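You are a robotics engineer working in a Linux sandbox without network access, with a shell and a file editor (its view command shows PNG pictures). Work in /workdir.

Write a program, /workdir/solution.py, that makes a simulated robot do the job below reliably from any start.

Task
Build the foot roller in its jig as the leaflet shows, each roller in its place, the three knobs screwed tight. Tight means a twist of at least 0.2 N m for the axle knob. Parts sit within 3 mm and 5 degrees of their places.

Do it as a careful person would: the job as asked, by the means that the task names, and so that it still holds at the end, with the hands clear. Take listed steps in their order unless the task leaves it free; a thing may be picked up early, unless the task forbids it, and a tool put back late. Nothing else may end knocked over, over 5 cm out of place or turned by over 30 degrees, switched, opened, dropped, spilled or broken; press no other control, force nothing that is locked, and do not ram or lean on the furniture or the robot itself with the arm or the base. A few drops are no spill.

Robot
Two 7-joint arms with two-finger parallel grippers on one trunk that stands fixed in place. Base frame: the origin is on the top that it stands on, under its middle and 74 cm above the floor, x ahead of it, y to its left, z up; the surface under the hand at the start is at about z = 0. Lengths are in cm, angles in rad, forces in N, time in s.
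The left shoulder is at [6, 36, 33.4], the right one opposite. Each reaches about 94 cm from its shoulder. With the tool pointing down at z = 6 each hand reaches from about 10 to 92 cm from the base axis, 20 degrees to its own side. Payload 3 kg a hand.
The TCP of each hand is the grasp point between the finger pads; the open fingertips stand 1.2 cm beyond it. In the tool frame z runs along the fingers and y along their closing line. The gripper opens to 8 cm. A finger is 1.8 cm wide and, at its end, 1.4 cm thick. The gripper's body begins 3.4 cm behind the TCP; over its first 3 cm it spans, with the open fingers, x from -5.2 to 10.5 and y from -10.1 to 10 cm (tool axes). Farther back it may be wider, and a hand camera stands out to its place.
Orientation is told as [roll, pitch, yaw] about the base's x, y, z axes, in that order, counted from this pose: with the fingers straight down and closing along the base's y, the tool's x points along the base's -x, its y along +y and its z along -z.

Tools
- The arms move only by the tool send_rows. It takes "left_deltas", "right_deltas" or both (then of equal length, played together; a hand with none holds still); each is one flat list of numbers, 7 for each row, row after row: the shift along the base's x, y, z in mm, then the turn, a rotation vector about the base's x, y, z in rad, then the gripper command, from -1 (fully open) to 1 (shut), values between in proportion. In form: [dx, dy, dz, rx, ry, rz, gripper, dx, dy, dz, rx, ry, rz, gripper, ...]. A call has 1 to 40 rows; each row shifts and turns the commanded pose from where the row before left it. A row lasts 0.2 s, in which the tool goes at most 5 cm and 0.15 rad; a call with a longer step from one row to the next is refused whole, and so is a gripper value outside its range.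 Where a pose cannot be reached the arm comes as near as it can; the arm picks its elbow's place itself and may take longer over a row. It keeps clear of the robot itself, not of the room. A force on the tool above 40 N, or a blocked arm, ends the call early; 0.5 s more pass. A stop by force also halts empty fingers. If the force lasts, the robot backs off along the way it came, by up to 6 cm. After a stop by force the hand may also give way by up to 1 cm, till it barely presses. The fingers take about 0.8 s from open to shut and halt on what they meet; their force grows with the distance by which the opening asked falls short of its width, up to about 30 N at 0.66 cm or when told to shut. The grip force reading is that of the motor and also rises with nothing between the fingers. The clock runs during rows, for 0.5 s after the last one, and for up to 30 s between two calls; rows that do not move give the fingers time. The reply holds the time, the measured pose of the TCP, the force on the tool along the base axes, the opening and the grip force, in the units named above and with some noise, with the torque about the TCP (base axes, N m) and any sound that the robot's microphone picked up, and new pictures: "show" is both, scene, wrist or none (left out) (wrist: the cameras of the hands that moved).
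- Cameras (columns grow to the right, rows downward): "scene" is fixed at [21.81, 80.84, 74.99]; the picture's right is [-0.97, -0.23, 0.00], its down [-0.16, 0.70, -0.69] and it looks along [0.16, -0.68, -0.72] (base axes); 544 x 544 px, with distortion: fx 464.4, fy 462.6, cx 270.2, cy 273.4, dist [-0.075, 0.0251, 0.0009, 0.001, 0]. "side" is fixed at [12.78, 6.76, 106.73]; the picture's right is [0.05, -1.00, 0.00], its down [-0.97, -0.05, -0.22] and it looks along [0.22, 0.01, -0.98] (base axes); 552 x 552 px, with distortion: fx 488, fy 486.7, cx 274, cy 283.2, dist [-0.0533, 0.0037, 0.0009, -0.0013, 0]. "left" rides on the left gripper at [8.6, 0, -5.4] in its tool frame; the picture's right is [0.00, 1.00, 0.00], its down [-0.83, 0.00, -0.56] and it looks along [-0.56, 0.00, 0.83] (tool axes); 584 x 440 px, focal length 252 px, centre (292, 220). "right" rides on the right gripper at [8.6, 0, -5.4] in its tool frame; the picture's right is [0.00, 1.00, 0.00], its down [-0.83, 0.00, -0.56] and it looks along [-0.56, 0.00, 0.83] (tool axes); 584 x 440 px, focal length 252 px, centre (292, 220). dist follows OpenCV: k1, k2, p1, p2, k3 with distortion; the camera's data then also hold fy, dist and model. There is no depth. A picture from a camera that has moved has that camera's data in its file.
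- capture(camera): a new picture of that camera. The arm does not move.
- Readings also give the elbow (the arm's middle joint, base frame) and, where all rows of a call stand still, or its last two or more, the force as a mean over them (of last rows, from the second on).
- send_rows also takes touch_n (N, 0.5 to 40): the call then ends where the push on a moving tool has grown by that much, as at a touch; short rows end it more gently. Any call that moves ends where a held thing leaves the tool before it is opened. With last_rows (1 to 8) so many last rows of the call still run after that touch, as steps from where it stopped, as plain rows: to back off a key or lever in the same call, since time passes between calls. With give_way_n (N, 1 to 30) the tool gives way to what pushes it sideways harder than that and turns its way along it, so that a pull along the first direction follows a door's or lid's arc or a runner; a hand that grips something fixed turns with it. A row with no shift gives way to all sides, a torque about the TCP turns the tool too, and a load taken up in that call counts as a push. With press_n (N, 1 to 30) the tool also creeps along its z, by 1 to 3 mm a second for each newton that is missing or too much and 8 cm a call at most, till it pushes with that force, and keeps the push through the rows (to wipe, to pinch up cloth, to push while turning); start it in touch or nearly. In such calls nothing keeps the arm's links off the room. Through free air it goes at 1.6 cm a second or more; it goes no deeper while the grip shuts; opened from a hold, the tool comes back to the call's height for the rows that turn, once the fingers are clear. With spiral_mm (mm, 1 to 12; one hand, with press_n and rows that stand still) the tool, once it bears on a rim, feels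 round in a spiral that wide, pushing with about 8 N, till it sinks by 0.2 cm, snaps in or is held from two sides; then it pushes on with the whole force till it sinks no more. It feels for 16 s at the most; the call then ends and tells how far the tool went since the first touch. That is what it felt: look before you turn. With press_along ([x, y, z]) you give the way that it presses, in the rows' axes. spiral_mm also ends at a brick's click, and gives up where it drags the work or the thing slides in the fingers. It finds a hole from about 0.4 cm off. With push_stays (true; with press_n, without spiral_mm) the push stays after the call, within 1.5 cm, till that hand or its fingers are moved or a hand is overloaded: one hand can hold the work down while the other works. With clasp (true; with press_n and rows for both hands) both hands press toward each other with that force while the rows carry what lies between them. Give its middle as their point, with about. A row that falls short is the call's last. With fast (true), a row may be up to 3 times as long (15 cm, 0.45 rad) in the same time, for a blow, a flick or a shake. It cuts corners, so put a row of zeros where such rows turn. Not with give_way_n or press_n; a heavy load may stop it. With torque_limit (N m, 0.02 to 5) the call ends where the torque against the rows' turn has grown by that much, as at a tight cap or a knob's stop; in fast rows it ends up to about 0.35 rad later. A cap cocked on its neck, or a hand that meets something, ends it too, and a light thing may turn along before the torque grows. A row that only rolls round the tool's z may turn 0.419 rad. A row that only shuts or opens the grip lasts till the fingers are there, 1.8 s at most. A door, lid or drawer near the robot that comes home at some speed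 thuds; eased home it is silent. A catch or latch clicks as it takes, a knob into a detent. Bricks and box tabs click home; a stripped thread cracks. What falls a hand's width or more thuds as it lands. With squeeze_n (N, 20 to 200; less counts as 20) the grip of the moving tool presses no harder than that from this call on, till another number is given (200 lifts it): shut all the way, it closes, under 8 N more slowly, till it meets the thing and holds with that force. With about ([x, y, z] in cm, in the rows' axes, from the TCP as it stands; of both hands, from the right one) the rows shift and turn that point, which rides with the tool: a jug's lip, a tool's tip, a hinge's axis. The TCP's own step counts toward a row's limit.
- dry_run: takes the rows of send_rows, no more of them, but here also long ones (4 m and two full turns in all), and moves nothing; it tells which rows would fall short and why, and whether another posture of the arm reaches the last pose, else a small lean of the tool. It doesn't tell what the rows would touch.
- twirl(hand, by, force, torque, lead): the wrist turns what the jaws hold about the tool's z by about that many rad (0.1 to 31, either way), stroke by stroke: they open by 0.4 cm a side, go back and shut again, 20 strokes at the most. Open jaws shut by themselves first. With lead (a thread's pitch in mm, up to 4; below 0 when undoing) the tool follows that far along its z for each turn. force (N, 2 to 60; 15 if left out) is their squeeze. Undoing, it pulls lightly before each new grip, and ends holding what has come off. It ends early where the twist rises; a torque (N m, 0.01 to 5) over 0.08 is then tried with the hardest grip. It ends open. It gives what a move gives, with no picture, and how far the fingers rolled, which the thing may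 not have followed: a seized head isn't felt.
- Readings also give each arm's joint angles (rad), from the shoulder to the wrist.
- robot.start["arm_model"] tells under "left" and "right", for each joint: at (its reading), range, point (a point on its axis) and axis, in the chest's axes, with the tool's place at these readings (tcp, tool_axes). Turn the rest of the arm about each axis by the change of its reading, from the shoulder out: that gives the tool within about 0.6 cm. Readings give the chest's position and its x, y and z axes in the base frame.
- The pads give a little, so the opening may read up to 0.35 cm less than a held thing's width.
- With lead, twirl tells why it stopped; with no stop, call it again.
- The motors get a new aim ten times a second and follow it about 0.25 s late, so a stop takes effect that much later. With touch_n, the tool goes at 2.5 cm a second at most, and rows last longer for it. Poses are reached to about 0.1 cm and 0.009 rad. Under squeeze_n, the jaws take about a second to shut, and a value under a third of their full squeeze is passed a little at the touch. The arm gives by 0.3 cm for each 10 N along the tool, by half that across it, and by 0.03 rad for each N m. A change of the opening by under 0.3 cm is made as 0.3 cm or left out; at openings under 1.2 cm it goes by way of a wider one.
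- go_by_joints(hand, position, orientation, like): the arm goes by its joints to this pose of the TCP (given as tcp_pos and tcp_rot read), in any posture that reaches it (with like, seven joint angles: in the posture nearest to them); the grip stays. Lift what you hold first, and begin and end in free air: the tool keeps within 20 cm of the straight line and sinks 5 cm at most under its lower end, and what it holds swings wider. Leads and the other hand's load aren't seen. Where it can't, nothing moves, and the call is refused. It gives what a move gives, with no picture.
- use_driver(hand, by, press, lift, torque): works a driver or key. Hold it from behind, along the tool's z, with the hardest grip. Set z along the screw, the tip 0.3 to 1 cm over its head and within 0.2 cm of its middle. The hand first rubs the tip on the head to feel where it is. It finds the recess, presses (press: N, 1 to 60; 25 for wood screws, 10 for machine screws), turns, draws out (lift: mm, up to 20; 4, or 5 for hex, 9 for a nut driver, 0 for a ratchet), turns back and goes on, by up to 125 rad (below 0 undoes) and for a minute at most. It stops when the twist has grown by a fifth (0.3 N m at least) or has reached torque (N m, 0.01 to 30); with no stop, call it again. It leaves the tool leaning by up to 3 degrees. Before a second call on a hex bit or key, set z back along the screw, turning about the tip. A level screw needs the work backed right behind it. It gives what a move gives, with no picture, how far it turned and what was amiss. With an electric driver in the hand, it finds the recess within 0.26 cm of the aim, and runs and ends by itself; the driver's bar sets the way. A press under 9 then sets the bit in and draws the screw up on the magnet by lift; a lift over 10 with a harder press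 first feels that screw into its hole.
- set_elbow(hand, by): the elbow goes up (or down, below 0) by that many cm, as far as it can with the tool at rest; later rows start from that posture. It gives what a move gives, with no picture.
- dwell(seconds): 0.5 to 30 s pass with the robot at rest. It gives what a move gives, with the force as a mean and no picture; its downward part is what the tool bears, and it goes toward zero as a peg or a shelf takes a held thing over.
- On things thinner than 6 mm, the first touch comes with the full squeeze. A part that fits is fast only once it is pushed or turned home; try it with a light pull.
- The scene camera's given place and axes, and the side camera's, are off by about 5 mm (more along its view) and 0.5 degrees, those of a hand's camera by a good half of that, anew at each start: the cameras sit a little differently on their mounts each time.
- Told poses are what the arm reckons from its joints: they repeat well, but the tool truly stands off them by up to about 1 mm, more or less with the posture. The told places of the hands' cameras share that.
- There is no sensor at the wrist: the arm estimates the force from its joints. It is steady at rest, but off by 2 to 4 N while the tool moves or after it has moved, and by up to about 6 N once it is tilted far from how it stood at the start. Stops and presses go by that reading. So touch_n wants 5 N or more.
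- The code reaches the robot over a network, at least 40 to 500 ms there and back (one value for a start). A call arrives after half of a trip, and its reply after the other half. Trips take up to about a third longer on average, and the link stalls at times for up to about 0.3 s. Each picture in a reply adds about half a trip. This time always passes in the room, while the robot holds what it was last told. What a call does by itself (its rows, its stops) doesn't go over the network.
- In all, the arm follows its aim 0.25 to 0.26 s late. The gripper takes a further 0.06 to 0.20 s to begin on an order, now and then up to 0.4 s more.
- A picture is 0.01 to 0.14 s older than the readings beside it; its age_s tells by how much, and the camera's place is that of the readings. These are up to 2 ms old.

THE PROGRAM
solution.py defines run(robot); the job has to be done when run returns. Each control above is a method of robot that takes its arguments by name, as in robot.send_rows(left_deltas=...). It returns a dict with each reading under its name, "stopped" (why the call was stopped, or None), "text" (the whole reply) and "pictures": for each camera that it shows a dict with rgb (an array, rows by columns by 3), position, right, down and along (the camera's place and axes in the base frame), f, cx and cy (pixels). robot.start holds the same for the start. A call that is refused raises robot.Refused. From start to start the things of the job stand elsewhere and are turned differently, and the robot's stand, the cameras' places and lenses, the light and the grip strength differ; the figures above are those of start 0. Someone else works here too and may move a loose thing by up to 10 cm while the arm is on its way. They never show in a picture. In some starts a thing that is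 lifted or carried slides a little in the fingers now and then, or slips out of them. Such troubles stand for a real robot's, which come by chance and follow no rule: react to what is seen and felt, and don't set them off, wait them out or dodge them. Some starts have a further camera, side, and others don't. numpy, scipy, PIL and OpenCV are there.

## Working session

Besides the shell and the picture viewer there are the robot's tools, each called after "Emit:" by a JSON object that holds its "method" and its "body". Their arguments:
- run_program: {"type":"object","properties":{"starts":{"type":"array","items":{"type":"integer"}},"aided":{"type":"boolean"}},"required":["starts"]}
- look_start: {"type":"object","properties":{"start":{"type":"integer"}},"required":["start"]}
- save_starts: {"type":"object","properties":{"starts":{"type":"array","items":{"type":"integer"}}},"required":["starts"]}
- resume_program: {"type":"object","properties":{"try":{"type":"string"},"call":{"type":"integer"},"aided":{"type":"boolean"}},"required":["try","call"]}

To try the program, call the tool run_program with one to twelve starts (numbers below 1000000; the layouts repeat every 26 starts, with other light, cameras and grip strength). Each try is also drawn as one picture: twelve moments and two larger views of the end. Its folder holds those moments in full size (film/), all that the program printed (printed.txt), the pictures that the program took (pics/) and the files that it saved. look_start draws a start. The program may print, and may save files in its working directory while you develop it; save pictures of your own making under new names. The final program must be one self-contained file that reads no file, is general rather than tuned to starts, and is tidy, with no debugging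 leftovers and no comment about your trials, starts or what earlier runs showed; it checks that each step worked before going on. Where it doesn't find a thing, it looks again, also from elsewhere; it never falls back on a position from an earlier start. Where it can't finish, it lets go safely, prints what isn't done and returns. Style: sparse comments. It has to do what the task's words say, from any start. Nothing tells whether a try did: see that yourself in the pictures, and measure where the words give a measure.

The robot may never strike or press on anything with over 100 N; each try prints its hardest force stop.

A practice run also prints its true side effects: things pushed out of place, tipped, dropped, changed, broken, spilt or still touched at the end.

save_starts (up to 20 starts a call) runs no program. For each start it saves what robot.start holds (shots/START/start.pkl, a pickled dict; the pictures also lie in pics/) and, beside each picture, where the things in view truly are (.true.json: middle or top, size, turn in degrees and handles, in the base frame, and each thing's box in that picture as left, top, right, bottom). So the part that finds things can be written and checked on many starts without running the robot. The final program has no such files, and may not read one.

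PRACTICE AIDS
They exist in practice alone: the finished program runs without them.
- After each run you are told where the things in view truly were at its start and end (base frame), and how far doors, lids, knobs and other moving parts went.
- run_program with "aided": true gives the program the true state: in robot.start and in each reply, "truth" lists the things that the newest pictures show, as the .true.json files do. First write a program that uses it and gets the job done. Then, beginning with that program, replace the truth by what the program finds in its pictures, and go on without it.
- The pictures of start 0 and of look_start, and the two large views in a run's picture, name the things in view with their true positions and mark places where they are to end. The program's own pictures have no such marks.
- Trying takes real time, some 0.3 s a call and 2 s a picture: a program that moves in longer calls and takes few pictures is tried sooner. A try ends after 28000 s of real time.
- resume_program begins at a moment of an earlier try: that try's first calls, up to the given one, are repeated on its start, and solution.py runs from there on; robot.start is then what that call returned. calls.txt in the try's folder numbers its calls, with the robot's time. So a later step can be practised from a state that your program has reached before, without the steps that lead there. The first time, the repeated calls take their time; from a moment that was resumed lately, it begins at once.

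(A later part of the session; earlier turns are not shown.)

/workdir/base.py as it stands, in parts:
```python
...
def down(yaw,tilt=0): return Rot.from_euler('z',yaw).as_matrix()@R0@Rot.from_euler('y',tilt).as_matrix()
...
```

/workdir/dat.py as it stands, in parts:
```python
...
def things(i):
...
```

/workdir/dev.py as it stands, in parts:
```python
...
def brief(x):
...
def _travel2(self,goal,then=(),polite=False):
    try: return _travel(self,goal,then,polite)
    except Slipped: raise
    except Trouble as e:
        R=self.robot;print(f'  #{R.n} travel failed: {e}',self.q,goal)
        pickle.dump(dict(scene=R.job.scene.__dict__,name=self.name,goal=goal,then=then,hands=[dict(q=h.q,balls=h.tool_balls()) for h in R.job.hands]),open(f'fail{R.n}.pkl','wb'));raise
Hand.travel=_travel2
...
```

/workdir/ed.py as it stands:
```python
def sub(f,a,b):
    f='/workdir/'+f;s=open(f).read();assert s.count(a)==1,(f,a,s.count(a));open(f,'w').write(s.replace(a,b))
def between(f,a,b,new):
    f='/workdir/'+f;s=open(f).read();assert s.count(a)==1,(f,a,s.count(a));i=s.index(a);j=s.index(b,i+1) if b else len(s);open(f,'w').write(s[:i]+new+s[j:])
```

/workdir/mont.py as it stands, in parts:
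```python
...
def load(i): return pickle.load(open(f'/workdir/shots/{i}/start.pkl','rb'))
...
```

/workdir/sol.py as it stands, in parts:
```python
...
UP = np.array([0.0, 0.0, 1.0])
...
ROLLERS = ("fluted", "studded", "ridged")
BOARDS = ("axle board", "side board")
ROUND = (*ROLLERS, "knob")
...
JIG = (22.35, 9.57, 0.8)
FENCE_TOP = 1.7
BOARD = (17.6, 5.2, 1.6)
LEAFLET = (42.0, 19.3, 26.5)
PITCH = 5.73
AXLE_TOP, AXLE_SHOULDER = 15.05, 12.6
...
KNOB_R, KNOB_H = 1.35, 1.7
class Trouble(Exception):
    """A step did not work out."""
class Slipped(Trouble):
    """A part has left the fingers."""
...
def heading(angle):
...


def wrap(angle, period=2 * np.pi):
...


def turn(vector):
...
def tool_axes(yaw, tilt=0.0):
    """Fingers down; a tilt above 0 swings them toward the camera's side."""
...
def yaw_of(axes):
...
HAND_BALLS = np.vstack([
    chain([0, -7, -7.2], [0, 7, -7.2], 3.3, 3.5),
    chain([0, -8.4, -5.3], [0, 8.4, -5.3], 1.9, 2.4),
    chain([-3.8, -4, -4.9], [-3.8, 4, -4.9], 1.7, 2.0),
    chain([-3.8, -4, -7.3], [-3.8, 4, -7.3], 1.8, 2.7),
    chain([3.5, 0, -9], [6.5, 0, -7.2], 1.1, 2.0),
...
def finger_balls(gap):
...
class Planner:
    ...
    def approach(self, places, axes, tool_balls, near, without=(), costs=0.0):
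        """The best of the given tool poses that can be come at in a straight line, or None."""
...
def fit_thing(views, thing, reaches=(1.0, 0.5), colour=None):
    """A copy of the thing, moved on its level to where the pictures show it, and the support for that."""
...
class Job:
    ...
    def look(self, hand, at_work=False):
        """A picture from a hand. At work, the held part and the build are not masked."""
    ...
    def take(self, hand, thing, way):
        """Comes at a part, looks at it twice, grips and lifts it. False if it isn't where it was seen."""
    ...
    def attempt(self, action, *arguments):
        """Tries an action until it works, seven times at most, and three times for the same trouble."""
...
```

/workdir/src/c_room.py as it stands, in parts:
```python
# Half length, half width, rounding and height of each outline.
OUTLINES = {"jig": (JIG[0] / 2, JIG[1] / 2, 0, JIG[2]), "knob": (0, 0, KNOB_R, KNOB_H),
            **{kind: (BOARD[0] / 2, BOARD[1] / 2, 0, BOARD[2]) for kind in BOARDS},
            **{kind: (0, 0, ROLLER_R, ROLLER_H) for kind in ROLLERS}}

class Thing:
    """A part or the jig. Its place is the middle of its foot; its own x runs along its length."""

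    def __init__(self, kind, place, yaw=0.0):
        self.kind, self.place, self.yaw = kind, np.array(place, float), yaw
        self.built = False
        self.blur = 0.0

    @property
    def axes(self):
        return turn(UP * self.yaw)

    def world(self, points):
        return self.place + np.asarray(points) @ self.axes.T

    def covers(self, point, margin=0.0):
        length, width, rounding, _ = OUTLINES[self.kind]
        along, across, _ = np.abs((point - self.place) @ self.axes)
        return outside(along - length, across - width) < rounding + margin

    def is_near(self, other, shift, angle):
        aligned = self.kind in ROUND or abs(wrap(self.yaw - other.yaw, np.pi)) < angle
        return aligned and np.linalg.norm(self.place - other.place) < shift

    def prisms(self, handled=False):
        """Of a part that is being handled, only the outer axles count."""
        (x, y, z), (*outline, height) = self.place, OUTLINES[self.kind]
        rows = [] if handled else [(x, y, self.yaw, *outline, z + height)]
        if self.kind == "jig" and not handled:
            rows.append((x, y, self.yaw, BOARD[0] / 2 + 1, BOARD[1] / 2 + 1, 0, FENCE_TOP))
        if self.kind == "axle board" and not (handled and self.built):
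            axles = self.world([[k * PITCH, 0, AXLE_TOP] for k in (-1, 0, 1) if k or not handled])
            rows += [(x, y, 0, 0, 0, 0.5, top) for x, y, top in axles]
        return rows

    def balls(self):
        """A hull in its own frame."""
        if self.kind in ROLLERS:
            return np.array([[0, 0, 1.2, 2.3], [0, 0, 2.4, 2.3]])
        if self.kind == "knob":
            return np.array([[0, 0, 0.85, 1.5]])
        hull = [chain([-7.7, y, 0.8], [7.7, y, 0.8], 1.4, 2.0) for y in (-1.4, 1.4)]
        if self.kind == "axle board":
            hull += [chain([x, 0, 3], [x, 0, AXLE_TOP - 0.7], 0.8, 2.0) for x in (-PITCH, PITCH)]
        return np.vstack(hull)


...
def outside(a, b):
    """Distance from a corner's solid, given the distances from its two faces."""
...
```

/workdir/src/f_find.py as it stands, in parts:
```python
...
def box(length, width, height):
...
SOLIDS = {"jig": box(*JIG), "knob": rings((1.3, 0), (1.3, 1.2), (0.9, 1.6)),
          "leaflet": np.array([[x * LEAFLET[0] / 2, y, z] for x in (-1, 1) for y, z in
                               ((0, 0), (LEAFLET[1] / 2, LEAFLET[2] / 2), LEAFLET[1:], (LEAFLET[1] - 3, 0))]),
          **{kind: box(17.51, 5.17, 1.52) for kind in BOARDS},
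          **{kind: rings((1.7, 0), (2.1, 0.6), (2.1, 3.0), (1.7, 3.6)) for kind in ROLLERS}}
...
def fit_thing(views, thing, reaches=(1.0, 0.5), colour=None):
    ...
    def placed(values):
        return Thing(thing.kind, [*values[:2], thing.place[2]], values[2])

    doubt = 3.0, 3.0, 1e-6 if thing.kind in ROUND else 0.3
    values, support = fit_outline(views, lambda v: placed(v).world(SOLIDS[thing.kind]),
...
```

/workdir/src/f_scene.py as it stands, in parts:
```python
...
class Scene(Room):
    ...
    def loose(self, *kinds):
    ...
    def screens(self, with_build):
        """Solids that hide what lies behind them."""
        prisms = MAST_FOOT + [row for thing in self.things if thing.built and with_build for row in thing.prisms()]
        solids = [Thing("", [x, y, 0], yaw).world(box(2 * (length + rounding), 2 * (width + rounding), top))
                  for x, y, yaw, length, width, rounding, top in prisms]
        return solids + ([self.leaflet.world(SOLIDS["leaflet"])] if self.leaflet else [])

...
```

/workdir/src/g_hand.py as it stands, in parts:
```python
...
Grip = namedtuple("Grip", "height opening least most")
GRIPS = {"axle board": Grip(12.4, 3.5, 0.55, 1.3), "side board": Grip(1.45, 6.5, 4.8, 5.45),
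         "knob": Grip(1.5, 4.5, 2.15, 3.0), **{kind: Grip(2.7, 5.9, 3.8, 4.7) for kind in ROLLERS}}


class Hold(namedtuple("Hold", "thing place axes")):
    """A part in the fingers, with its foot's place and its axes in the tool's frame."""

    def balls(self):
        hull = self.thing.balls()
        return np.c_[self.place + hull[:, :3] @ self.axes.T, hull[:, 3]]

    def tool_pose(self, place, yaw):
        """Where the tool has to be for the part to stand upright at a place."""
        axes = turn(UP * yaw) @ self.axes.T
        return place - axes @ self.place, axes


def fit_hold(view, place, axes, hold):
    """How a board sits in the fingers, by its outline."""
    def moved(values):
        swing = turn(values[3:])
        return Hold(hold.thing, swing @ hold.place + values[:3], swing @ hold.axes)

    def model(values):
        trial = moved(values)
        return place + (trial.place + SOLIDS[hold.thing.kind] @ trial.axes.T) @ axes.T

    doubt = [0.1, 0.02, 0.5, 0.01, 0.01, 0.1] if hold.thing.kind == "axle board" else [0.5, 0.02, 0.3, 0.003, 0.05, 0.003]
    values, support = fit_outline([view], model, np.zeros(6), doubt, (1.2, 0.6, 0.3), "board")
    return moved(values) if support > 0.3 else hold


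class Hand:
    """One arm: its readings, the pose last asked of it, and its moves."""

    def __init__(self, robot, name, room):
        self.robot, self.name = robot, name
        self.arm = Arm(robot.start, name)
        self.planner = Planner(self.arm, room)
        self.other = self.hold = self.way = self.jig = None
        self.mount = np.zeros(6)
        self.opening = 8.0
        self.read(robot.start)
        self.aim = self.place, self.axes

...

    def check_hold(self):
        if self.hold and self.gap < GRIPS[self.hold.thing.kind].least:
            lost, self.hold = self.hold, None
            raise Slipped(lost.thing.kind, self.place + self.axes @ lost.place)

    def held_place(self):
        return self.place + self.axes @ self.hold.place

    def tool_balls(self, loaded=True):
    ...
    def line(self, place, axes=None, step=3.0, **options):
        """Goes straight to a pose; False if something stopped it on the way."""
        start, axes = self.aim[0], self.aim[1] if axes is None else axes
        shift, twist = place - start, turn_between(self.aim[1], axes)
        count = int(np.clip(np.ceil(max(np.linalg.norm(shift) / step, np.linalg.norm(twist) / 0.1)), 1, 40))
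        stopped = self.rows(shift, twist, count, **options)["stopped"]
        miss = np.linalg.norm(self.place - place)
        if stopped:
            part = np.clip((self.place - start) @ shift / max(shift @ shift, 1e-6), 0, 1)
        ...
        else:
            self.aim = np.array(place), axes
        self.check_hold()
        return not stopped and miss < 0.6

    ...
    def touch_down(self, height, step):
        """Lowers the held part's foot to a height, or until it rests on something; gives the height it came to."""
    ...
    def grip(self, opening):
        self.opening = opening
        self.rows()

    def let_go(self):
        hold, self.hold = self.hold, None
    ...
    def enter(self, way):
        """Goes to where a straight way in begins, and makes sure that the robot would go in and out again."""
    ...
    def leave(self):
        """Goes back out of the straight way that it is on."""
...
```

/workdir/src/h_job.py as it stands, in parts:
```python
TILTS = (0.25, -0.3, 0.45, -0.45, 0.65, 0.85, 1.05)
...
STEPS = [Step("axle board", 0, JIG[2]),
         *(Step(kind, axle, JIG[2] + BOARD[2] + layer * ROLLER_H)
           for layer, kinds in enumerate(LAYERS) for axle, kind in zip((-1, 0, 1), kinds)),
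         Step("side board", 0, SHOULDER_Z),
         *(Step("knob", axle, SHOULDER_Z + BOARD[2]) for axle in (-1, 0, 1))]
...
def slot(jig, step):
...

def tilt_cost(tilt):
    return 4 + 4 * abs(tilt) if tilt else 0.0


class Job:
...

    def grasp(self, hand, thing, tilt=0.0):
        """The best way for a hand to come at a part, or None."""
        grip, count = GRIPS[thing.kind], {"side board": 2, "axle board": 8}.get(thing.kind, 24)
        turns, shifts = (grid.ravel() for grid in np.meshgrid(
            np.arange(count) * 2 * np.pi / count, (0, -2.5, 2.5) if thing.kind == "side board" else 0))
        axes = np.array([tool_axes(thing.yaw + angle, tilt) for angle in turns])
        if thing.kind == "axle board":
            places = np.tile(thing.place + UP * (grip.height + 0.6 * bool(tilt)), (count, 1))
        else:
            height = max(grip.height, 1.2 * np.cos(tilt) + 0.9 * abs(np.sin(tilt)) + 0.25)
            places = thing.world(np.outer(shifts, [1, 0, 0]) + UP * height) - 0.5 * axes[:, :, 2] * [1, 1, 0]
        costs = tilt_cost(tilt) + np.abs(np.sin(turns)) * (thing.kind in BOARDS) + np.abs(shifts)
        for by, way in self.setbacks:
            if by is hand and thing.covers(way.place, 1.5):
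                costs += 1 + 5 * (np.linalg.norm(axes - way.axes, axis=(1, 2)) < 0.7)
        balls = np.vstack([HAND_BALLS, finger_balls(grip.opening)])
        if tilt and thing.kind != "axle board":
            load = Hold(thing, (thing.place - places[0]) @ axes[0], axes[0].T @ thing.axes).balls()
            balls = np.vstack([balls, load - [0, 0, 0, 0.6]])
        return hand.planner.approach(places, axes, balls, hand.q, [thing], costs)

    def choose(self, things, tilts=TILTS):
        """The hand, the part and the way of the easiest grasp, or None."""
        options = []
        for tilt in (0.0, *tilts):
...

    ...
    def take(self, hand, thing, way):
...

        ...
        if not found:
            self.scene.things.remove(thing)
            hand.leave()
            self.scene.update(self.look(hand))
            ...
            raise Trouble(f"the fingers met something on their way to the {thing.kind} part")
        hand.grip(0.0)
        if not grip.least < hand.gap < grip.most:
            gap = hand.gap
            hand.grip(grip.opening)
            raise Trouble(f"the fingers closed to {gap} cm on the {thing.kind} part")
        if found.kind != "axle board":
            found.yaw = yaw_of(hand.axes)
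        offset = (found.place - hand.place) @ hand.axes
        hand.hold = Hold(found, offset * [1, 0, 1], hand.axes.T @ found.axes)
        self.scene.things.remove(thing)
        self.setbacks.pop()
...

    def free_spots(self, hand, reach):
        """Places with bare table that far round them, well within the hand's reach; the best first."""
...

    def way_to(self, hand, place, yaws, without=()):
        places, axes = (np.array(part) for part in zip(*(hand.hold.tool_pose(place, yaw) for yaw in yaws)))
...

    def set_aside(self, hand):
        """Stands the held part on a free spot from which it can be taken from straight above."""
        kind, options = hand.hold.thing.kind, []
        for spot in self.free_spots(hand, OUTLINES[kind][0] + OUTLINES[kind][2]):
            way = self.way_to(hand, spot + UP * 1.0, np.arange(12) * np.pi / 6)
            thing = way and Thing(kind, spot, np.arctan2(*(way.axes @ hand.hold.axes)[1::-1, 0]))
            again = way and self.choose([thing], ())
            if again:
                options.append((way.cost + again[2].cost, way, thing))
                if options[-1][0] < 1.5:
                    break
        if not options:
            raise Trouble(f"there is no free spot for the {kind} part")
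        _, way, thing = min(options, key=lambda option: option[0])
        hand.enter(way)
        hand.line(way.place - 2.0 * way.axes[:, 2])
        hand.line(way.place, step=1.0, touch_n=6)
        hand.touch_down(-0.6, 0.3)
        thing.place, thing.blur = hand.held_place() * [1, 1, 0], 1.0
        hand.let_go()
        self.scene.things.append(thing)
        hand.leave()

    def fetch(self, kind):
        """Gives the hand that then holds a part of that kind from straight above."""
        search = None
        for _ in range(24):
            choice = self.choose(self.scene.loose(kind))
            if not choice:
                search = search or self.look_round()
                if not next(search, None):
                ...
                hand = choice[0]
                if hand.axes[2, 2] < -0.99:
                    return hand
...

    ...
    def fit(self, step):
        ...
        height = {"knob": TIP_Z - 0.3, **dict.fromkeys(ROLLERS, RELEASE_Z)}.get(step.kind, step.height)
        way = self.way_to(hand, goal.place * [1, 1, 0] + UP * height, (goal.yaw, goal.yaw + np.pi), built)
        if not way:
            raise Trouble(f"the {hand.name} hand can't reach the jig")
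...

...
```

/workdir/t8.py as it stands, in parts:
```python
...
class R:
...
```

View /workdir/start0/pics/000_scene.png

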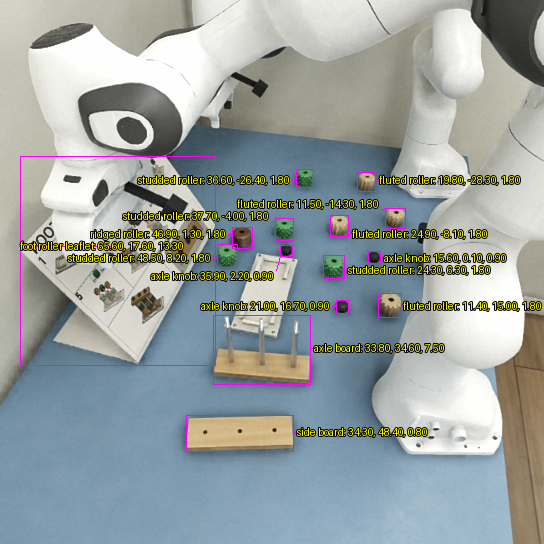

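```bash
cd /workdir && cat > t21.py <<'EOF'
import pickle,sys,numpy as np
np.set_printoptions(precision=2,suppress=True,linewidth=200)
for run in sys.argv[1:]:
    try: C=pickle.load(open(f'runs/{run}/calls.pkl','rb'))
    except Exception as e: print(run,e);continue
    for i,(n,name,tag,k,r,aims) in enumerate(C):
        if r.get('stopped') and 'left the tool' in r['stopped']:
            h=k.get('hand') or ('left' if 'left_deltas' in k else 'right')
            print('==',run)
            for (n,name,tag,k,r,aims) in C[max(0,i-3):i+2]:
                if h+'_tcp_pos' in r: print('  ',n,name,tag,r['t'],r[h+'_tcp_pos'],r[h+'_finger_gap'],r[h+'_finger_force'],r[h+'_ft_force'],r.get('stopped'),r.get('sound'))
print([k for k in r])
EOF
python t21.py 016_start{1,3,6,9,10,12,18,21}; grep -h -i -B1 -A1 "slip" runs/016_start*/out.txt | cut -c1-170 | head -80
```

```text
== 016_start1
   210 send_rows take 288.2 [23.74, -36.58, 2.68] 5.89 0.0 [-0.4, 0.5, 1.3] None None
   211 send_rows take 289.9 [23.75, -36.57, 2.67] 4.39 20.2 [-0.3, 0.8, 1.5] None None
   212 send_rows take 290.6 [23.79, -36.65, 3.73] 4.39 20.2 [-0.1, 1.3, 1.0] None None
   213 send_rows take 291.9 [23.77, -36.63, 12.57] 0.0 16.3 [-1.7, 1.5, 0.3] stopped in row 4 (left hand): the held thing left the tool; the commanded pose is now the measured one None
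   214 send_rows recover 293.0 [23.76, -36.64, 12.56] 4.01 0.0 [-1.5, 1.7, 0.3] None None
== 016_start1
   340 send_rows take 608.2 [39.06, 11.21, 1.56] 4.52 0.0 [-0.2, 0.7, 1.7] None None
   341 send_rows take 609.4 [39.06, 11.22, 1.55] 2.51 20.1 [-0.3, 0.7, 2.1] None None
   342 send_rows take 610.1 [39.05, 11.25, 2.45] 2.51 19.8 [-0.8, 0.4, 1.5] None None
   343 send_rows take 611.5 [39.03, 11.19, 14.51] 0.0 14.7 [0.6, -0.1, 1.4] stopped in row 5 (left hand): the held thing left the tool; the commanded pose is now the measured one None
   344 send_rows recover 612.7 [39.04, 11.18, 14.5] 4.01 0.1 [0.3, 0.2, 1.7] None None
== 016_start1
   572 go_by_joints fit 1060.6 [33.24, -17.32, 47.95] 1.5 19.7 [2.4, 0.9, 0.5] None None
   574 go_by_joints fit 1062.8 [35.49, -20.88, 46.83] 0.0 15.6 [-0.4, 3.0, 2.0] stopped (right hand): the held thing left the tool; the commanded pose is now the measured one None
== 016_start3
   73 send_rows take 129.8 [16.13, 6.31, 12.44] 0.97 22.5 [-0.9, 0.1, 0.1] None None
   74 send_rows take 130.8 [16.19, 6.3, 13.38] 0.97 22.1 [-0.2, 0.4, -5.8] None None
   75 send_rows take 132.2 [16.18, 6.22, 21.44] 0.97 22.0 [-0.1, 0.2, -3.6] None None
   76 go_by_joints fit 134.8 [25.16, 3.4, 23.24] 0.0 17.0 [0.1, -0.2, -1.4] stopped (right hand): the held thing left the tool; the commanded pose is now the measured one None
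   77 send_rows recover 136.4 [25.03, 3.45, 23.21] 4.0 0.1 [0.5, -0.4, -3.0] None None
== 016_start9
   175 send_rows take 244.5 [44.09, -65.85, 2.69] 5.88 0.0 [-0.3, -0.4, 2.3] None None
   176 send_rows take 246.2 [44.08, -65.85, 2.7] 4.32 31.5 [0.0, -0.4, 2.3] None None
   177 send_rows take 246.9 [44.08, -65.83, 3.67] 4.32 32.2 [0.6, 1.3, -0.3] None None
   178 send_rows take 248.5 [44.02, -65.82, 16.8] 0.0 24.4 [1.8, -1.1, 0.7] stopped in row 5 (right hand): the held thing left the tool; the commanded pose is now the measured one None
   179 send_rows recover 249.6 [44.04, -65.83, 16.8] 4.01 0.0 [1.9, -1.2, 0.9] None None
== 016_start10
   321 go_by_joints fit 487.4 [45.5, 55.43, 16.53] 5.18 32.8 [0.2, 0.4, -2.7] None None
   323 send_rows fit 489.1 [50.17, 58.54, 20.19] 5.18 33.2 [0.1, -1.0, -2.5] None None
   324 go_by_joints fit 491.5 [52.28, 58.88, 22.31] 5.18 33.1 [-0.4, 0.0, -4.2] None None
   325 go_by_joints fit 494.2 [44.69, 59.86, 25.02] 0.0 20.5 [-0.7, -1.1, -0.4] stopped (left hand): the held thing left the tool; the commanded pose is now the measured one None
   326 send_rows recover 495.4 [44.7, 59.81, 24.91] 4.0 0.2 [1.5, -2.2, -0.3] None None
== 016_start18
   178 send_rows take 296.5 [16.06, -23.41, 2.67] 5.89 0.0 [-1.8, -0.2, -2.0] None None
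   179 send_rows take 298.2 [16.08, -23.4, 2.68] 4.37 43.1 [-1.8, -0.3, -2.0] None None
   180 send_rows take 299.3 [16.09, -23.37, 3.71] 4.37 42.9 [-2.9, -0.5, -2.8] None None
   181 send_rows take 300.7 [19.31, -20.07, 13.08] 0.0 20.0 [-1.7, 1.4, -2.5] stopped in row 4 (left hand): the held thing left the tool; the commanded pose is now the measured one None
   182 send_rows recover 302.1 [19.32, -20.07, 13.08] 3.99 0.2 [-2.0, 0.9, -3.4] None None
== 016_start18
   241 send_rows take 399.5 [30.96, -34.38, 2.77] 5.85 0.1 [-2.2, 0.0, 0.0] None None
   242 send_rows take 401.5 [30.97, -34.4, 2.77] 4.41 43.1 [-2.4, 0.2, -0.2] None None
   243 send_rows take 402.5 [30.92, -34.37, 3.68] 4.41 42.7 [-2.4, -0.9, -2.8] None None
   244 send_rows take 404.1 [30.91, -34.31, 15.41] 0.0 33.3 [-0.6, -0.8, -0.3] stopped in row 5 (left hand): the held thing left the tool; the commanded pose is now the measured one None
   245 send_rows recover 405.5 [30.92, -34.34, 15.42] 3.99 0.0 [-0.6, -0.9, 0.2] None None
== 016_start21
   109 send_rows take 167.1 [29.89, -21.93, 2.72] 5.9 0.1 [-0.5, -0.5, 1.5] None None
   110 send_rows take 168.9 [29.89, -21.93, 2.74] 4.32 25.5 [-0.6, -0.5, 1.7] None None
   111 send_rows take 169.8 [29.88, -21.91, 3.71] 4.32 25.7 [-0.2, 0.2, -0.8] None None
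   112 send_rows take 171.6 [29.86, -21.93, 20.7] 3.1 0.1 [-0.9, 0.6, 0.4] stopped in row 6 (left hand): the held thing left the tool; the commanded pose is now the measured one None
   113 go_by_joints recover 174.6 [42.37, 11.17, 25.03] 0.0 20.0 [0.8, -0.7, 2.5] None None
== 016_start21
   242 send_rows take 356.4 [54.03, 30.15, 2.77] 5.94 0.1 [0.3, -0.1, 2.7] None None
   243 send_rows take 358.2 [54.03, 30.15, 2.78] 4.39 26.3 [0.6, 0.2, 2.9] None None
   244 send_rows take 359.1 [53.97, 30.1, 3.71] 4.39 25.9 [-0.4, -0.6, 2.0] None None
   245 send_rows take 360.6 [53.94, 30.11, 15.42] 0.0 18.2 [-0.2, 1.2, 1.3] stopped in row 5 (left hand): the held thing left the tool; the commanded pose is now the measured one None
   246 send_rows recover 362.1 [53.96, 30.1, 15.42] 4.0 0.1 [-0.4, 1.1, 1.7] None None
== 016_start21
   258 send_rows take 376.2 [51.54, 29.83, 2.72] 4.32 26.1 [0.7, 2.1, 2.7] None None
   259 send_rows take 377.1 [51.5, 29.82, 3.69] 4.32 25.5 [1.5, -0.2, -0.2] None None
   260 send_rows take 379.0 [51.51, 29.8, 20.72] 4.32 26.3 [-1.1, -1.8, 0.7] None None
   261 go_by_joints fit 380.6 [48.17, 19.84, 21.22] 0.0 16.7 [1.8, -1.1, 0.9] stopped (left hand): the held thing left the tool; the commanded pose is now the measured one None
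   262 send_rows recover 381.8 [48.22, 19.94, 21.22] 4.0 0.0 [-0.8, -0.4, 1.2] None None
['stopped', 'text', 't', 'left_tcp_pos', 'left_tcp_rot', 'left_ft_force', 'left_moment', 'left_finger_gap', 'left_finger_force', 'left_joint angles', 'left_elbow', 'right_tcp_pos', 'right_tcp_rot', 'right_ft_force', 'right_moment', 'right_finger_gap', 'right_finger_force', 'right_joint angles', 'right_elbow', "left joints allow a turn about the tool's z of", 'chest position', 'chest axes']
  #213 send_rows {} [ 23.81 -36.63   9.9 ] F[-1.7, 1.5, 0.3] gap 0.0 stopped in row 4 (left hand): the held thing left the tool; the commanded pose is now the 
Trying again: the studded part slipped out of the fingers.
#213 t292 cpu23 pic43 recover the studded part slipped out of the fingers
#218 t299 cpu24 pic44 fit studded,0,9.6
--
  #343 send_rows {} [39.03 11.18 12.96] F[0.6, -0.1, 1.4] gap 0.0 stopped in row 5 (left hand): the held thing left the tool; the commanded pose is now the 
Trying again: the knob part slipped out of the fingers.
#343 t612 cpu33 pic61 recover the knob part slipped out of the fingers
#347 t616 cpu34 pic62 fit knob,0,15.0
--
  #453 POSTURE [ 0.85  0.    0.33  2.46  0.    0.68 -0.91] [ 1.18  0.    0.    2.46 -0.    0.68 -0.91]
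Trying again: the knob part slipped out of the fingers.
#466 t752 cpu37 pic68 recover the knob part slipped out of the fingers
#481 t773 cpu42 pic74 fit knob,0,15.0
--
#41 t73 cpu10 pic16 take right axle board@[24.36 37.44  0.  ] cost7.2 tilt0.00 yaw0.9
Trying again: the axle board part slipped out of the fingers.
#56 t100 cpu13 pic18 recover the axle board part slipped out of the fingers
  #57 LEAFLET MOVED [60.9, 24.1, 13.3] [61.5, 24.4, 13.3]
--
  #325 go_by_joints {} [45.54 59.95 23.85] F[-0.7, -1.1, -0.4] gap 0.0 stopped (left hand): the held thing left the tool; the commanded pose is now the measured 
Trying again: the side board part slipped out of the fingers.
#325 t494 cpu40 pic60 recover the side board part slipped out of the fingers
#328 t498 cpu41 pic61 fit side board,0,13.4
--
  #181 send_rows {} [ 19.19 -20.18  10.4 ] F[-1.7, 1.4, -2.5] gap 0.0 stopped in row 4 (left hand): the held thing left the tool; the commanded pose is now the 
Trying again: the ridged part slipped out of the fingers.
#181 t301 cpu25 pic37 recover the ridged part slipped out of the fingers
  #185 POSTURE [ 0.41  0.01 -0.42  1.96  0.01  1.18 -2.26] [ 0.8   0.02 -0.8   1.96  0.01  1.17 -2.26]
--
  #244 send_rows {} [ 30.88 -34.26  12.64] F[-0.6, -0.8, -0.3] gap 0.0 stopped in row 5 (left hand): the held thing left the tool; the commanded pose is now the 
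Trying again: the fluted part slipped out of the fingers.
#244 t404 cpu31 pic46 recover the fluted part slipped out of the fingers
#250 t415 cpu33 pic47 fit fluted,-1,9.6
--
  #112 send_rows {} [ 29.84 -21.93  17.96] F[-0.9, 0.6, 0.4] gap 3.1 stopped in row 6 (left hand): the held thing left the tool; the commanded pose is now the 
Trying again: the studded part slipped out of the fingers.
#112 t172 cpu15 pic25 recover the studded part slipped out of the fingers
#115 t177 cpu16 pic26 fit studded,0,2.4
--
  #245 send_rows {} [53.95 30.08 12.64] F[-0.2, 1.2, 1.3] gap 0.0 stopped in row 5 (left hand): the held thing left the tool; the commanded pose is now the 
Trying again: the studded part slipped out of the fingers.
#245 t361 cpu26 pic42 recover the studded part slipped out of the fingers
#249 t365 cpu27 pic43 fit studded,1,6.0
--
  #261 go_by_joints {} [48.16 19.84 18.5 ] F[1.8, -1.1, 0.9] gap 0.0 stopped (left hand): the held thing left the tool; the commanded pose is now the measured 
Trying again: the studded part slipped out of the fingers.
#261 t381 cpu28 pic45 recover the studded part slipped out of the fingers
#264 t384 cpu29 pic46 fit studded,1,6.0
--
  #76 go_by_joints {} [25.21  3.43 10.8 ] F[0.1, -0.2, -1.4] gap 0.0 stopped (right hand): the held thing left the tool; the commanded pose is now the measured
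Trying again: the axle board part slipped out of the fingers.
#76 t135 cpu14 pic22 recover the axle board part slipped out of the fingers
#79 t139 cpu15 pic23 fit axle board,0,0.8
--
  #178 send_rows {} [ 44.04 -65.83  14.1 ] F[1.8, -1.1, 0.7] gap 0.0 stopped in row 5 (right hand): the held thing left the tool; the commanded pose is now the
Trying again: the ridged part slipped out of the fingers.
#178 t248 cpu25 pic36 recover the ridged part slipped out of the fingers
#182 t253 cpu26 pic37 fit ridged,0,6.0
```

```bash
cd /workdir && cp -r src src_old2 && cat > e20.py <<'EOF'
from ed import *
between('src/c_room.py','class Thing:','    def balls(self):','''class Thing:
    """A part or the jig, placed by the spot under its middle. Its own x runs along its length.

    A part that has fallen over has a lean about that axis.
    """

    def __init__(self, kind, place, yaw=0.0, lean=0.0):
        self.kind, self.place, self.yaw, self.lean = kind, np.array(place, float), yaw, lean
        self.lies = abs(np.sin(lean)) > 0.5
        length, width, rounding, height = OUTLINES[kind]
        self.outline = (length + rounding, height / 2, 0, 2 * (width + rounding)) if self.lies else OUTLINES[kind]
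        self.built = False
        self.blur = 0.0

    @property
    def axes(self):
        return Rotation.from_euler("xz", [self.lean, self.yaw]).as_matrix()

    @property
    def middle(self):
        return self.place + UP * self.outline[3] / 2

    def world(self, points):
        """Points that are told from the middle of its foot, in its own axes."""
        return self.middle + (np.asarray(points) - UP * OUTLINES[self.kind][3] / 2) @ self.axes.T

    def covers(self, point, margin=0.0):
        length, width, rounding, _ = self.outline
        along, across, _ = np.abs((point - self.place) @ turn(UP * self.yaw))
        return outside(along - length, across - width) < rounding + margin

    def is_near(self, other, shift, angle):
        if self.lies:
            aligned = abs(wrap(self.yaw - other.yaw, np.pi if self.kind in ROLLERS else 2 * np.pi)) < 4 * angle
        else:
            aligned = self.kind in ROUND or abs(wrap(self.yaw - other.yaw, np.pi)) < angle
        return aligned and self.lean == other.lean and np.linalg.norm(self.place - other.place) < shift

    def prisms(self, handled=False):
        """Of a part that is being handled, only the outer axles count."""
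        (x, y, z), (*outline, height) = self.place, self.outline
        rows = [] if handled else [(x, y, self.yaw, *outline, z + height)]
        if self.kind == "jig" and not handled:
            rows.append((x, y, self.yaw, BOARD[0] / 2 + 1, BOARD[1] / 2 + 1, 0, FENCE_TOP))
        if self.kind == "axle board" and not (handled and self.built):
            axles = self.world([[k * PITCH, 0, AXLE_TOP] for k in (-1, 0, 1) if k or not handled])
            rows += [(x, y, 0, 0, 0, 0.5, top) for x, y, top in axles]
        return rows

''')
sub('src/c_room.py','''OUTLINES = {"jig": (JIG[0] / 2, JIG[1] / 2, 0, JIG[2]), "knob": (0, 0, KNOB_R, KNOB_H),''','''OUTLINES = {"jig": (JIG[0] / 2, JIG[1] / 2, 0, JIG[2]), "knob": (0, 0, KNOB_R, KNOB_H),
            "leaflet": (LEAFLET[0] / 2, LEAFLET[1], 0, LEAFLET[2]),''')
sub('src/f_scene.py','''        solids = [Thing("", [x, y, 0], yaw).world(box(2 * (length + rounding), 2 * (width + rounding), top))''','''        solids = [box(2 * (length + rounding), 2 * (width + rounding), top) @ turn(UP * yaw).T + [x, y, 0]''')
sub('src/f_find.py','''        return Thing(thing.kind, [*values[:2], thing.place[2]], values[2])

    doubt = 3.0, 3.0, 1e-6 if thing.kind in ROUND else 0.3''','''        return Thing(thing.kind, [*values[:2], thing.place[2]], values[2], thing.lean)

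    doubt = 3.0, 3.0, 1e-6 if thing.kind in ROUND and not thing.lies else 0.3''')

between('src/g_hand.py','class Hold(','def fit_hold','''class Hold(namedtuple("Hold", "thing place axes")):
    """A part in the fingers, with its foot's place and its axes in the tool's frame."""

    @classmethod
    def of(cls, thing, place, axes):
        """The hold that a tool at this pose gets; the fingers draw the part into their middle."""
        own = axes.T @ thing.axes
        return cls(thing, (thing.middle - place) @ axes * [1, 0, 1] - own[:, 2] * OUTLINES[thing.kind][3] / 2, own)

    def solid(self):
        return self.place + SOLIDS[self.thing.kind] @ self.axes.T

    def balls(self):
        hull = self.thing.balls()
        return np.c_[self.place + hull[:, :3] @ self.axes.T, hull[:, 3]]

    def tool_pose(self, place, yaw):
        """Where the tool has to be for the part to stand upright at a place."""
        axes = turn(UP * yaw) @ self.axes.T
        return place - axes @ self.place, axes

    def release(self):
        """The tool's tilt that sets the part down most nearly upright: its cost, the tilt, and the part's lean then."""
        x, y, z = self.axes[:, 2]
        upright = np.arctan2(x, -z)
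        if not self.thing.lean:
            return 0.0, upright, 0.0
        if abs(y) > 0.7:
            return 1.5, 0.0, np.pi / 2
        options = []
        for quarters in (0, 1, -1, 2):
            rank = abs(quarters) if self.thing.kind == "knob" else quarters % 2
            ideal = wrap(upright + quarters * np.pi / 2)
            tilt = np.clip(ideal, *TILT_RANGE[self.thing.kind])
            options.append((rank + 2.5 * (ideal - tilt) ** 2 * (1 + rank), tilt, rank * np.pi / 2))
        return min(options)


''')
sub('src/g_hand.py','''         "knob": Grip(1.5, 4.5, 2.15, 3.0), **{kind: Grip(2.7, 5.9, 3.8, 4.7) for kind in ROLLERS}}
''','''         "knob": Grip(1.5, 4.5, 2.15, 3.0), **{kind: Grip(2.7, 5.9, 3.8, 4.7) for kind in ROLLERS}}

# The tilts at which the hand still clears the table when it sets a part down.
TILT_RANGE = {"knob": (-0.5, 0.8), **dict.fromkeys(ROLLERS, (-0.53, 0.92))}
''')
sub('src/g_hand.py','''        trial = moved(values)
        return place + (trial.place + SOLIDS[hold.thing.kind] @ trial.axes.T) @ axes.T
''','''        return place + moved(values).solid() @ axes.T
''')
between('src/g_hand.py','    def check_hold(self):','    def held_place','''    def check_hold(self, stopped):
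        if self.hold and (self.gap < 0.4 or "left the tool" in (stopped or "")):
            lost, self.hold = self.hold, None
            raise Slipped(lost.thing.kind, self.place + self.axes @ lost.place)
        if self.hold and abs(self.gap - self.width) > 0.35:
            self.width = self.gap
            raise Trouble(f"the {self.hold.thing.kind} part has turned in the fingers")

''')
sub('src/g_hand.py','''        self.check_hold()
        return not stopped''','''        self.check_hold(stopped)
        return not stopped''')
sub('src/g_hand.py','''        self.check_hold()
        if not arrived''','''        self.check_hold(reply["stopped"])
        if not arrived''')
sub('src/g_hand.py','''        self.opening = 8.0
''','''        self.opening = self.width = 8.0
''')
sub('src/g_hand.py','''        self.opening = opening
        self.rows()
''','''        self.opening = opening
        self.rows()
        self.width = self.gap
''')
between('src/h_job.py','    def grasp(self','    def choose(','''    def grasp(self, hand, thing, tilt=0.0):
        """The best way for a hand to come at a part, or None."""
        grip = GRIPS[thing.kind]
        count = 4 if thing.lies else {"side board": 2, "axle board": 8}.get(thing.kind, 24)
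        turns, shifts = (grid.ravel() for grid in np.meshgrid(
            np.arange(count) * 2 * np.pi / count, (0, -2.5, 2.5) if thing.kind == "side board" else 0))
        axes = np.array([tool_axes(thing.yaw + angle, tilt) for angle in turns])
        if thing.kind == "axle board":
            places = np.tile(thing.place + UP * (grip.height + 0.6 * bool(tilt)), (count, 1))
        else:
            height = max(grip.height, fingertip_depth(tilt) + 0.25)
            places = thing.place + np.outer(shifts, heading(thing.yaw)) + UP * height - 0.5 * axes[:, :, 2] * [1, 1, 0]
        holds = [Hold.of(thing, *pose) for pose in zip(places, axes)]
        costs = tilt_cost(tilt) + np.abs(np.sin(turns)) * (thing.kind in BOARDS) + np.abs(shifts)
        costs += [16 * hold.release()[0] for hold in holds]
        for by, way in self.setbacks:
            if by is hand and thing.covers(way.place, 1.5):
                costs += 1 + 5 * (np.linalg.norm(axes - way.axes, axis=(1, 2)) < 0.7)
        balls = np.vstack([HAND_BALLS, finger_balls(grip.opening)])
        if tilt and thing.kind != "axle board":
            balls = np.vstack([balls, holds[0].balls() - [0, 0, 0, 0.6]])
        return hand.planner.approach(places, axes, balls, hand.q, [thing], costs)

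''')
sub('src/h_job.py','''def tilt_cost(tilt):''','''def fingertip_depth(tilt):
    return 1.2 * np.cos(tilt) + 0.9 * abs(np.sin(tilt))


def tilt_cost(tilt):''')
between('src/h_job.py','''        hand.grip(0.0)
        if not grip.least''','''        self.scene.things.remove(thing)
        self.setbacks.pop()''','''        hand.grip(0.0)
        endwise = found.lies and abs(found.axes[:, 2] @ hand.axes[:, 1]) > 0.7
        if not (abs(hand.gap - OUTLINES[found.kind][3]) < 0.35 if endwise else grip.least < hand.gap < grip.most):
            gap = hand.gap
            hand.grip(grip.opening)
            raise Trouble(f"the fingers closed to {gap} cm on the {thing.kind} part")
        if found.kind != "axle board":
            found.yaw += wrap(yaw_of(hand.axes) - found.yaw, np.pi / 2 if found.lies else 2 * np.pi)
        hand.hold = Hold.of(found, hand.place, hand.axes)
''')
between('src/h_job.py','    def way_to(','    def fetch(','''    def set_aside(self, hand):
        """Puts the held part on a free spot, as nearly upright as the hand can, to be taken from straight above."""
        hold, kind, options = hand.hold, hand.hold.thing.kind, []
        _, tilt, lean = hold.release()
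        axes = np.array([tool_axes(yaw, tilt) for yaw in np.arange(12) * np.pi / 6])
        lowest = -(hold.solid() @ axes[0, 2]).min()
        clear = max(fingertip_depth(tilt), (HAND_BALLS[:, 3] - HAND_BALLS[:, :3] @ axes[0, 2]).max()) + 0.15
        offsets = UP * (max(lowest, clear) + 1.0) - axes @ hold.solid().mean(0) * [1, 1, 0]
        for spot in self.free_spots(hand, OUTLINES[kind][0] + OUTLINES[kind][2]):
            way = hand.planner.approach(spot + offsets, axes, hand.tool_balls(), hand.q)
            if way:
                along, _, up = (way.axes @ hold.axes).T
                thing = Thing(kind, spot, np.arctan2(up[0], -up[1]) if lean else np.arctan2(along[1], along[0]), lean)
                again = self.choose([thing], TILTS if lean else ())
                options += [(way.cost + again[2].cost, way, thing)] if again else []
                if options and (options[-1][0] < 1.5 or len(options) == (3 if lean else 12)):
                    break
        if not options:
            raise Trouble(f"there is no free spot for the {kind} part")
        _, way, thing = min(options, key=lambda option: option[0])
        hand.enter(way)
        hand.line(way.place - 2.0 * way.axes[:, 2])
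        hand.line(way.place, step=1.0, touch_n=6)
        hand.touch_down(hand.held_place()[2] + max(lowest - 0.6, clear) - hand.place[2], 0.3)
        thing.blur = 1.0
        hand.let_go()
        self.scene.things.append(thing)
        hand.leave()

''')
sub('src/h_job.py','''                if hand.axes[2, 2] < -0.99:''','''                if hand.axes[2, 2] < -0.99 and not hand.hold.thing.lean:''')
sub('src/h_job.py','''        way = self.way_to(hand, goal.place * [1, 1, 0] + UP * height, (goal.yaw, goal.yaw + np.pi), built)
''','''        poses = [hand.hold.tool_pose(goal.place * [1, 1, 0] + UP * height, goal.yaw + swing) for swing in (0, np.pi)]
        way = hand.planner.approach(*map(np.array, zip(*poses)), hand.tool_balls(), hand.q, built)
''')
sub('dev.py','''        pickle.dump(dict(scene=R.job.scene.__dict__,name=self.name,goal=goal,then=then,hands=[dict(q=h.q,balls=h.tool_balls()) for h in R.job.hands]),open(f'fail{R.n}.pkl','wb'));raise''','''        raise''')
sub('dev.py','''return f'{x.kind}@{x.place}\'''','''return f'{x.kind}@{x.place[:2]}'+(f' lean{x.lean:.1f} yaw{x.yaw:.2f}' if x.lean else '')''')
EOF
python e20.py && sh mk.sh && cat > t22.py <<'EOF'
from t8 import *
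np.set_printoptions(precision=2,suppress=True,linewidth=200)
for t in (-0.4,0.0,0.7):
    A=tool_axes(0.3,t);h=Hold.of(Thing('knob',[0,0,0]),UP*1.5,A);print(t,h.release(),h.place)
for kind,lean in (('studded',np.pi/2),('knob',np.pi/2),('knob',np.pi)):
    th=Thing(kind,[0,0,0],0.0,lean);print(kind,lean,th.axes[:,2],th.world(SOLIDS[kind])[:,2].min())
    for t in (0,)+TILTS: print('  ',t,[np.array(Hold.of(th,UP*2,tool_axes(y,t)).release()) for y in (np.pi/2,-np.pi/2)])
def two(i):
    J=world(i);S=J.scene;rng=np.random.default_rng(i);out=[]
    S.things.remove(S.loose('axle board')[0])
    for s in STEPS: b=slot(S.jig,s);b.built=True;S.things.append(b)
    for t in S.loose(*ROUND)[::3]:
        n=Thing(t.kind,t.place,rng.uniform(0,6.28),np.pi/2);S.things[S.things.index(t)]=n;t0=time.time()
        c=J.choose([n])
        out.append(f'{t.kind[:2]} '+(f'{c[2].cost:.0f}/{np.array(Hold.of(n,c[2].place,c[2].axes).release())}' if c else f'NONE{t.place[:2].round()}')+f' {time.time()-t0:.1f}s')
        S.things[S.things.index(n)]=t
    return f'{i} '+'; '.join(out)
print('\n'.join(Pool(2).map(two,range(0,26,2))))
EOF
python t22.py
```

```text
-0.4 (0.0, np.float64(-0.39999999999999997), 0.0) [0.58 0.   1.38]
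0.0 (0.0, np.float64(0.0), 0.0) [0.  0.  1.5]
0.7 (0.0, np.float64(0.7), 0.0) [-0.97  0.    1.15]
studded 1.5707963267948966 [ 0. -1.  0.] 0.09999999999999964
   0 [array([1.  , 0.  , 1.57]), array([1.  , 0.  , 1.57])]
   0.25 [array([1.  , 0.25, 1.57]), array([1.  , 0.25, 1.57])]
   -0.3 [array([0.31, 0.92, 0.  ]), array([0.31, 0.92, 0.  ])]
   0.45 [array([ 0.87, -0.53,  0.  ]), array([ 0.87, -0.53,  0.  ])]
   -0.45 [array([0.1 , 0.92, 0.  ]), array([0.1 , 0.92, 0.  ])]
   0.65 [array([ 0.38, -0.53,  0.  ]), array([ 0.38, -0.53,  0.  ])]
   0.85 [array([ 0.09, -0.53,  0.  ]), array([ 0.09, -0.53,  0.  ])]
   1.05 [array([ 0.  , -0.52,  0.  ]), array([ 0.  , -0.52,  0.  ])]
knob 1.5707963267948966 [ 0. -1.  0.] 0.04999999999999982
   0 [array([1.  , 0.  , 1.57]), array([1.  , 0.  , 1.57])]
   0.25 [array([1.  , 0.25, 1.57]), array([1.  , 0.25, 1.57])]
   -0.3 [array([0.55, 0.8 , 0.  ]), array([ 1.  , -0.3 ,  1.57])]
   0.45 [array([1.  , 0.45, 1.57]), array([ 0.96, -0.5 ,  0.  ])]
   -0.45 [array([0.26, 0.8 , 0.  ]), array([ 1.  , -0.45,  1.57])]
   0.65 [array([1.  , 0.65, 1.57]), array([ 0.44, -0.5 ,  0.  ])]
   0.85 [array([1.01, 0.8 , 1.57]), array([ 0.12, -0.5 ,  0.  ])]
   1.05 [array([1.31, 0.8 , 1.57]), array([ 0. , -0.5,  0. ])]
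knob 3.141592653589793 [ 0. -0. -1.] 0.09999999999999976
   0 [array([2.  , 0.  , 3.14]), array([2.  , 0.  , 3.14])]
   0.25 [array([2.  , 0.25, 3.14]), array([2.  , 0.25, 3.14])]
   -0.3 [array([ 2.  , -0.3 ,  3.14]), array([ 2.  , -0.3 ,  3.14])]
   0.45 [array([2.  , 0.45, 3.14]), array([2.  , 0.45, 3.14])]
   -0.45 [array([1.51, 0.8 , 1.57]), array([1.51, 0.8 , 1.57])]
   0.65 [array([ 1.89, -0.5 ,  1.57]), array([ 1.89, -0.5 ,  1.57])]
   0.85 [array([ 1.24, -0.5 ,  1.57]), array([ 1.24, -0.5 ,  1.57])]
   1.05 [array([ 1.  , -0.5 ,  1.57]), array([ 1.  , -0.5 ,  1.57])]
0 fl 8/[0.1  0.92 0.  ] 1.0s; st 13/[ 0.09 -0.53  0.  ] 4.3s; fl 11/[0.1  0.92 0.  ] 3.4s; kn 28/[1.5  0.   1.57] 0.7s
2 fl 12/[0.1  0.92 0.  ] 3.6s; st 20/[1.   0.   1.57] 1.3s; fl 8/[0.1  0.92 0.  ] 1.9s; kn 25/[1.5  0.   1.57] 3.0s
4 fl 27/[1.5  0.   1.57] 2.6s; st 30/[1.5  0.   1.57] 4.5s; fl NONE[38. -2.] 0.1s; kn 27/[1.5  0.   1.57] 1.3s
6 fl 9/[0.1  0.92 0.  ] 3.1s; st 12/[0.1  0.92 0.  ] 4.2s; fl 16/[1.   0.   1.57] 3.1s; kn 15/[0.26 0.8  0.  ] 2.3s
8 fl 8/[0.1  0.92 0.  ] 0.9s; st 9/[0.1  0.92 0.  ] 1.6s; fl 8/[0.1  0.92 0.  ] 0.9s; kn 21/[1.   0.   1.57] 3.1s
10 fl 8/[0.1  0.92 0.  ] 1.4s; st 11/[0.1  0.92 0.  ] 5.8s; fl 28/[1.5  0.   1.57] 2.5s; kn NONE[ 9. 22.] 1.6s
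12 fl 13/[ 0.09 -0.53  0.  ] 2.1s; st 10/[0.1  0.92 0.  ] 2.4s; fl 13/[0.31 0.92 0.  ] 1.7s; kn NONE[48. 18.] 0.8s
14 fl 8/[0.1  0.92 0.  ] 1.2s; st 13/[0.31 0.92 0.  ] 3.0s; fl 14/[0.31 0.92 0.  ] 8.5s; kn 25/[1.5  0.   1.57] 4.1s
16 fl 8/[0.1  0.92 0.  ] 1.7s; st 11/[0.31 0.92 0.  ] 3.5s; fl 12/[ 0.09 -0.53  0.  ] 1.2s; kn 19/[1.   0.   1.57] 2.9s
18 fl 14/[0.31 0.92 0.  ] 1.9s; st 8/[0.1  0.92 0.  ] 1.8s; fl 13/[0.31 0.92 0.  ] 2.3s; kn 16/[1.   0.   1.57] 3.5s
20 fl 16/[1.   0.   1.57] 2.0s; st 10/[0.1  0.92 0.  ] 2.2s; fl 17/[1.   0.   1.57] 2.7s; kn 25/[1.5  0.   1.57] 2.4s
22 fl 15/[ 0.09 -0.53  0.  ] 1.8s; st 10/[0.1  0.92 0.  ] 3.9s; fl 11/[0.1  0.92 0.  ] 3.6s; kn 20/[1.   0.   1.57] 2.4s
24 fl 16/[ 0.38 -0.53  0.  ] 1.6s; st 11/[0.31 0.92 0.  ] 2.4s; fl 8/[0.1  0.92 0.  ] 2.0s; kn 19/[1.   0.   1.57] 4.0s
```

```bash
cd /workdir && cat > e21.py <<'EOF'
from ed import *
sub('src/h_job.py','''        count = 4 if thing.lies else {"side board": 2, "axle board": 8}.get(thing.kind, 24)
        turns, shifts = (grid.ravel() for grid in np.meshgrid(
            np.arange(count) * 2 * np.pi / count, (0, -2.5, 2.5) if thing.kind == "side board" else 0))
''','''        count = {"side board": 2, "axle board": 8}.get(thing.kind, 24)
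        turns = np.arange(count) * 2 * np.pi / count
        turns = turns[np.abs(wrap(turns, np.pi / 2)) < 0.3] if thing.lies else turns
        turns, shifts = (grid.ravel() for grid in np.meshgrid(turns, (0, -2.5, 2.5) if thing.kind == "side board" else 0))
''')
sub('src/h_job.py','''        costs += [16 * hold.release()[0] for hold in holds]
''','''        costs += [30 * hold.release()[0] for hold in holds] + 40 * np.abs(wrap(turns, np.pi / 2)) * thing.lies
''')
sub('src/h_job.py','''axes = np.array([tool_axes(thing.yaw + angle, tilt) for angle in turns])
        if thing.kind''','''axes = np.array([tool_axes(thing.yaw + angle, tilt) for angle in turns])
        if thing.kind''')
EOF
python e21.py && cat > exp3.py <<'EOF'


TARGET=[None]
_release=Hold.release
def release(self):
    if TARGET[0] is None: return _release(self)
    x,y,z=self.axes[:,2];upright=np.arctan2(x,-z);o=[]
    if abs(y)>0.7: return 3.0,0.0,np.pi/2
    for q in ((1,-1) if TARGET[0]<2 else (2,)):
        ideal=wrap(upright+q*np.pi/2);t=np.clip(ideal,*TILT_RANGE[self.thing.kind]);o.append((2.5*(ideal-t)**2,t,TARGET[0]))
    return min(o)
Hold.release=release
def near_truth(J,th):
    return min((t for t in J.robot.truth if th.kind in t['name']),key=lambda t:np.linalg.norm(np.array(t['centre'])-th.middle))
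def photos(J,hand,th,rng):
    y0=rng.uniform(0,6.28)
    for k in range(4):
        A=tool_axes(y0+k*np.pi/2+0.2*k,[0,0,-0.4,0.6][k])
        way=hand.planner.approach(th.place+UP*GRIPS[th.kind].height-4.8*A[:,2],A[None],hand.tool_balls(),hand.q)
        if not way: continue
        try: hand.enter(way)
        except Trouble: continue
        for close in (0,1):
            if close: hand.line(way.place)
            J.look(hand);J.robot.pics[-1]['known']=(th.kind,th.place,th.yaw,th.lean,close)
        hand.leave()
def move(J,things,target,rng,shoot=True):
    TARGET[0]=target
    c=J.choose(things);print('choice',c and brief(c[2]))
    if not c or not J.take(*c): return None
    J.set_aside(c[0]);th=J.scene.things[-1];J.look(c[0]);t=near_truth(J,th)
    print('RESULT',brief(th),t['centre'],t['tilt'],t['yaw'],'release',np.array(0.))
    th.place[:2]=t['centre'][:2]
    if shoot: photos(J,c[0],th,rng)
    return th
def work(J):
    rng=np.random.default_rng(int(J.robot.start['left_tcp_pos'][0]*100))
    J.attempt(J.survey)
    J.scene.update=lambda v:None
    J.locate=lambda hand,th:fit_thing([J.look(hand)],th,(0.8,0.4))[0]
    done=[]
    for kind,leans in (('knob',(np.pi/2,np.pi,None,None)),('studded',(np.pi/2,None)),('fluted',(np.pi/2,None)),('ridged',(np.pi/2,None)),('knob',(np.pi/2,np.pi,None,None))):
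        things=[t for t in J.scene.loose(kind) if t not in done]
        try:
            for k,lean in enumerate(leans):
                th=move(J,things,lean,rng,lean is not None or kind=='knob')
                if not th: break
                things=[th];done.append(th)
        except Trouble as e:
            print('TROUBLE',e);TARGET[0]=None
            for h in J.hands:
                if h.hold: J.set_aside(h)
                h.grip(4.0);h.leave()
Job.work=work
EOF
cat src/*.py > sol.py && cat sol.py dev.py exp3.py > solution.py && python -c "import solution"
```

```text
(no output)
```

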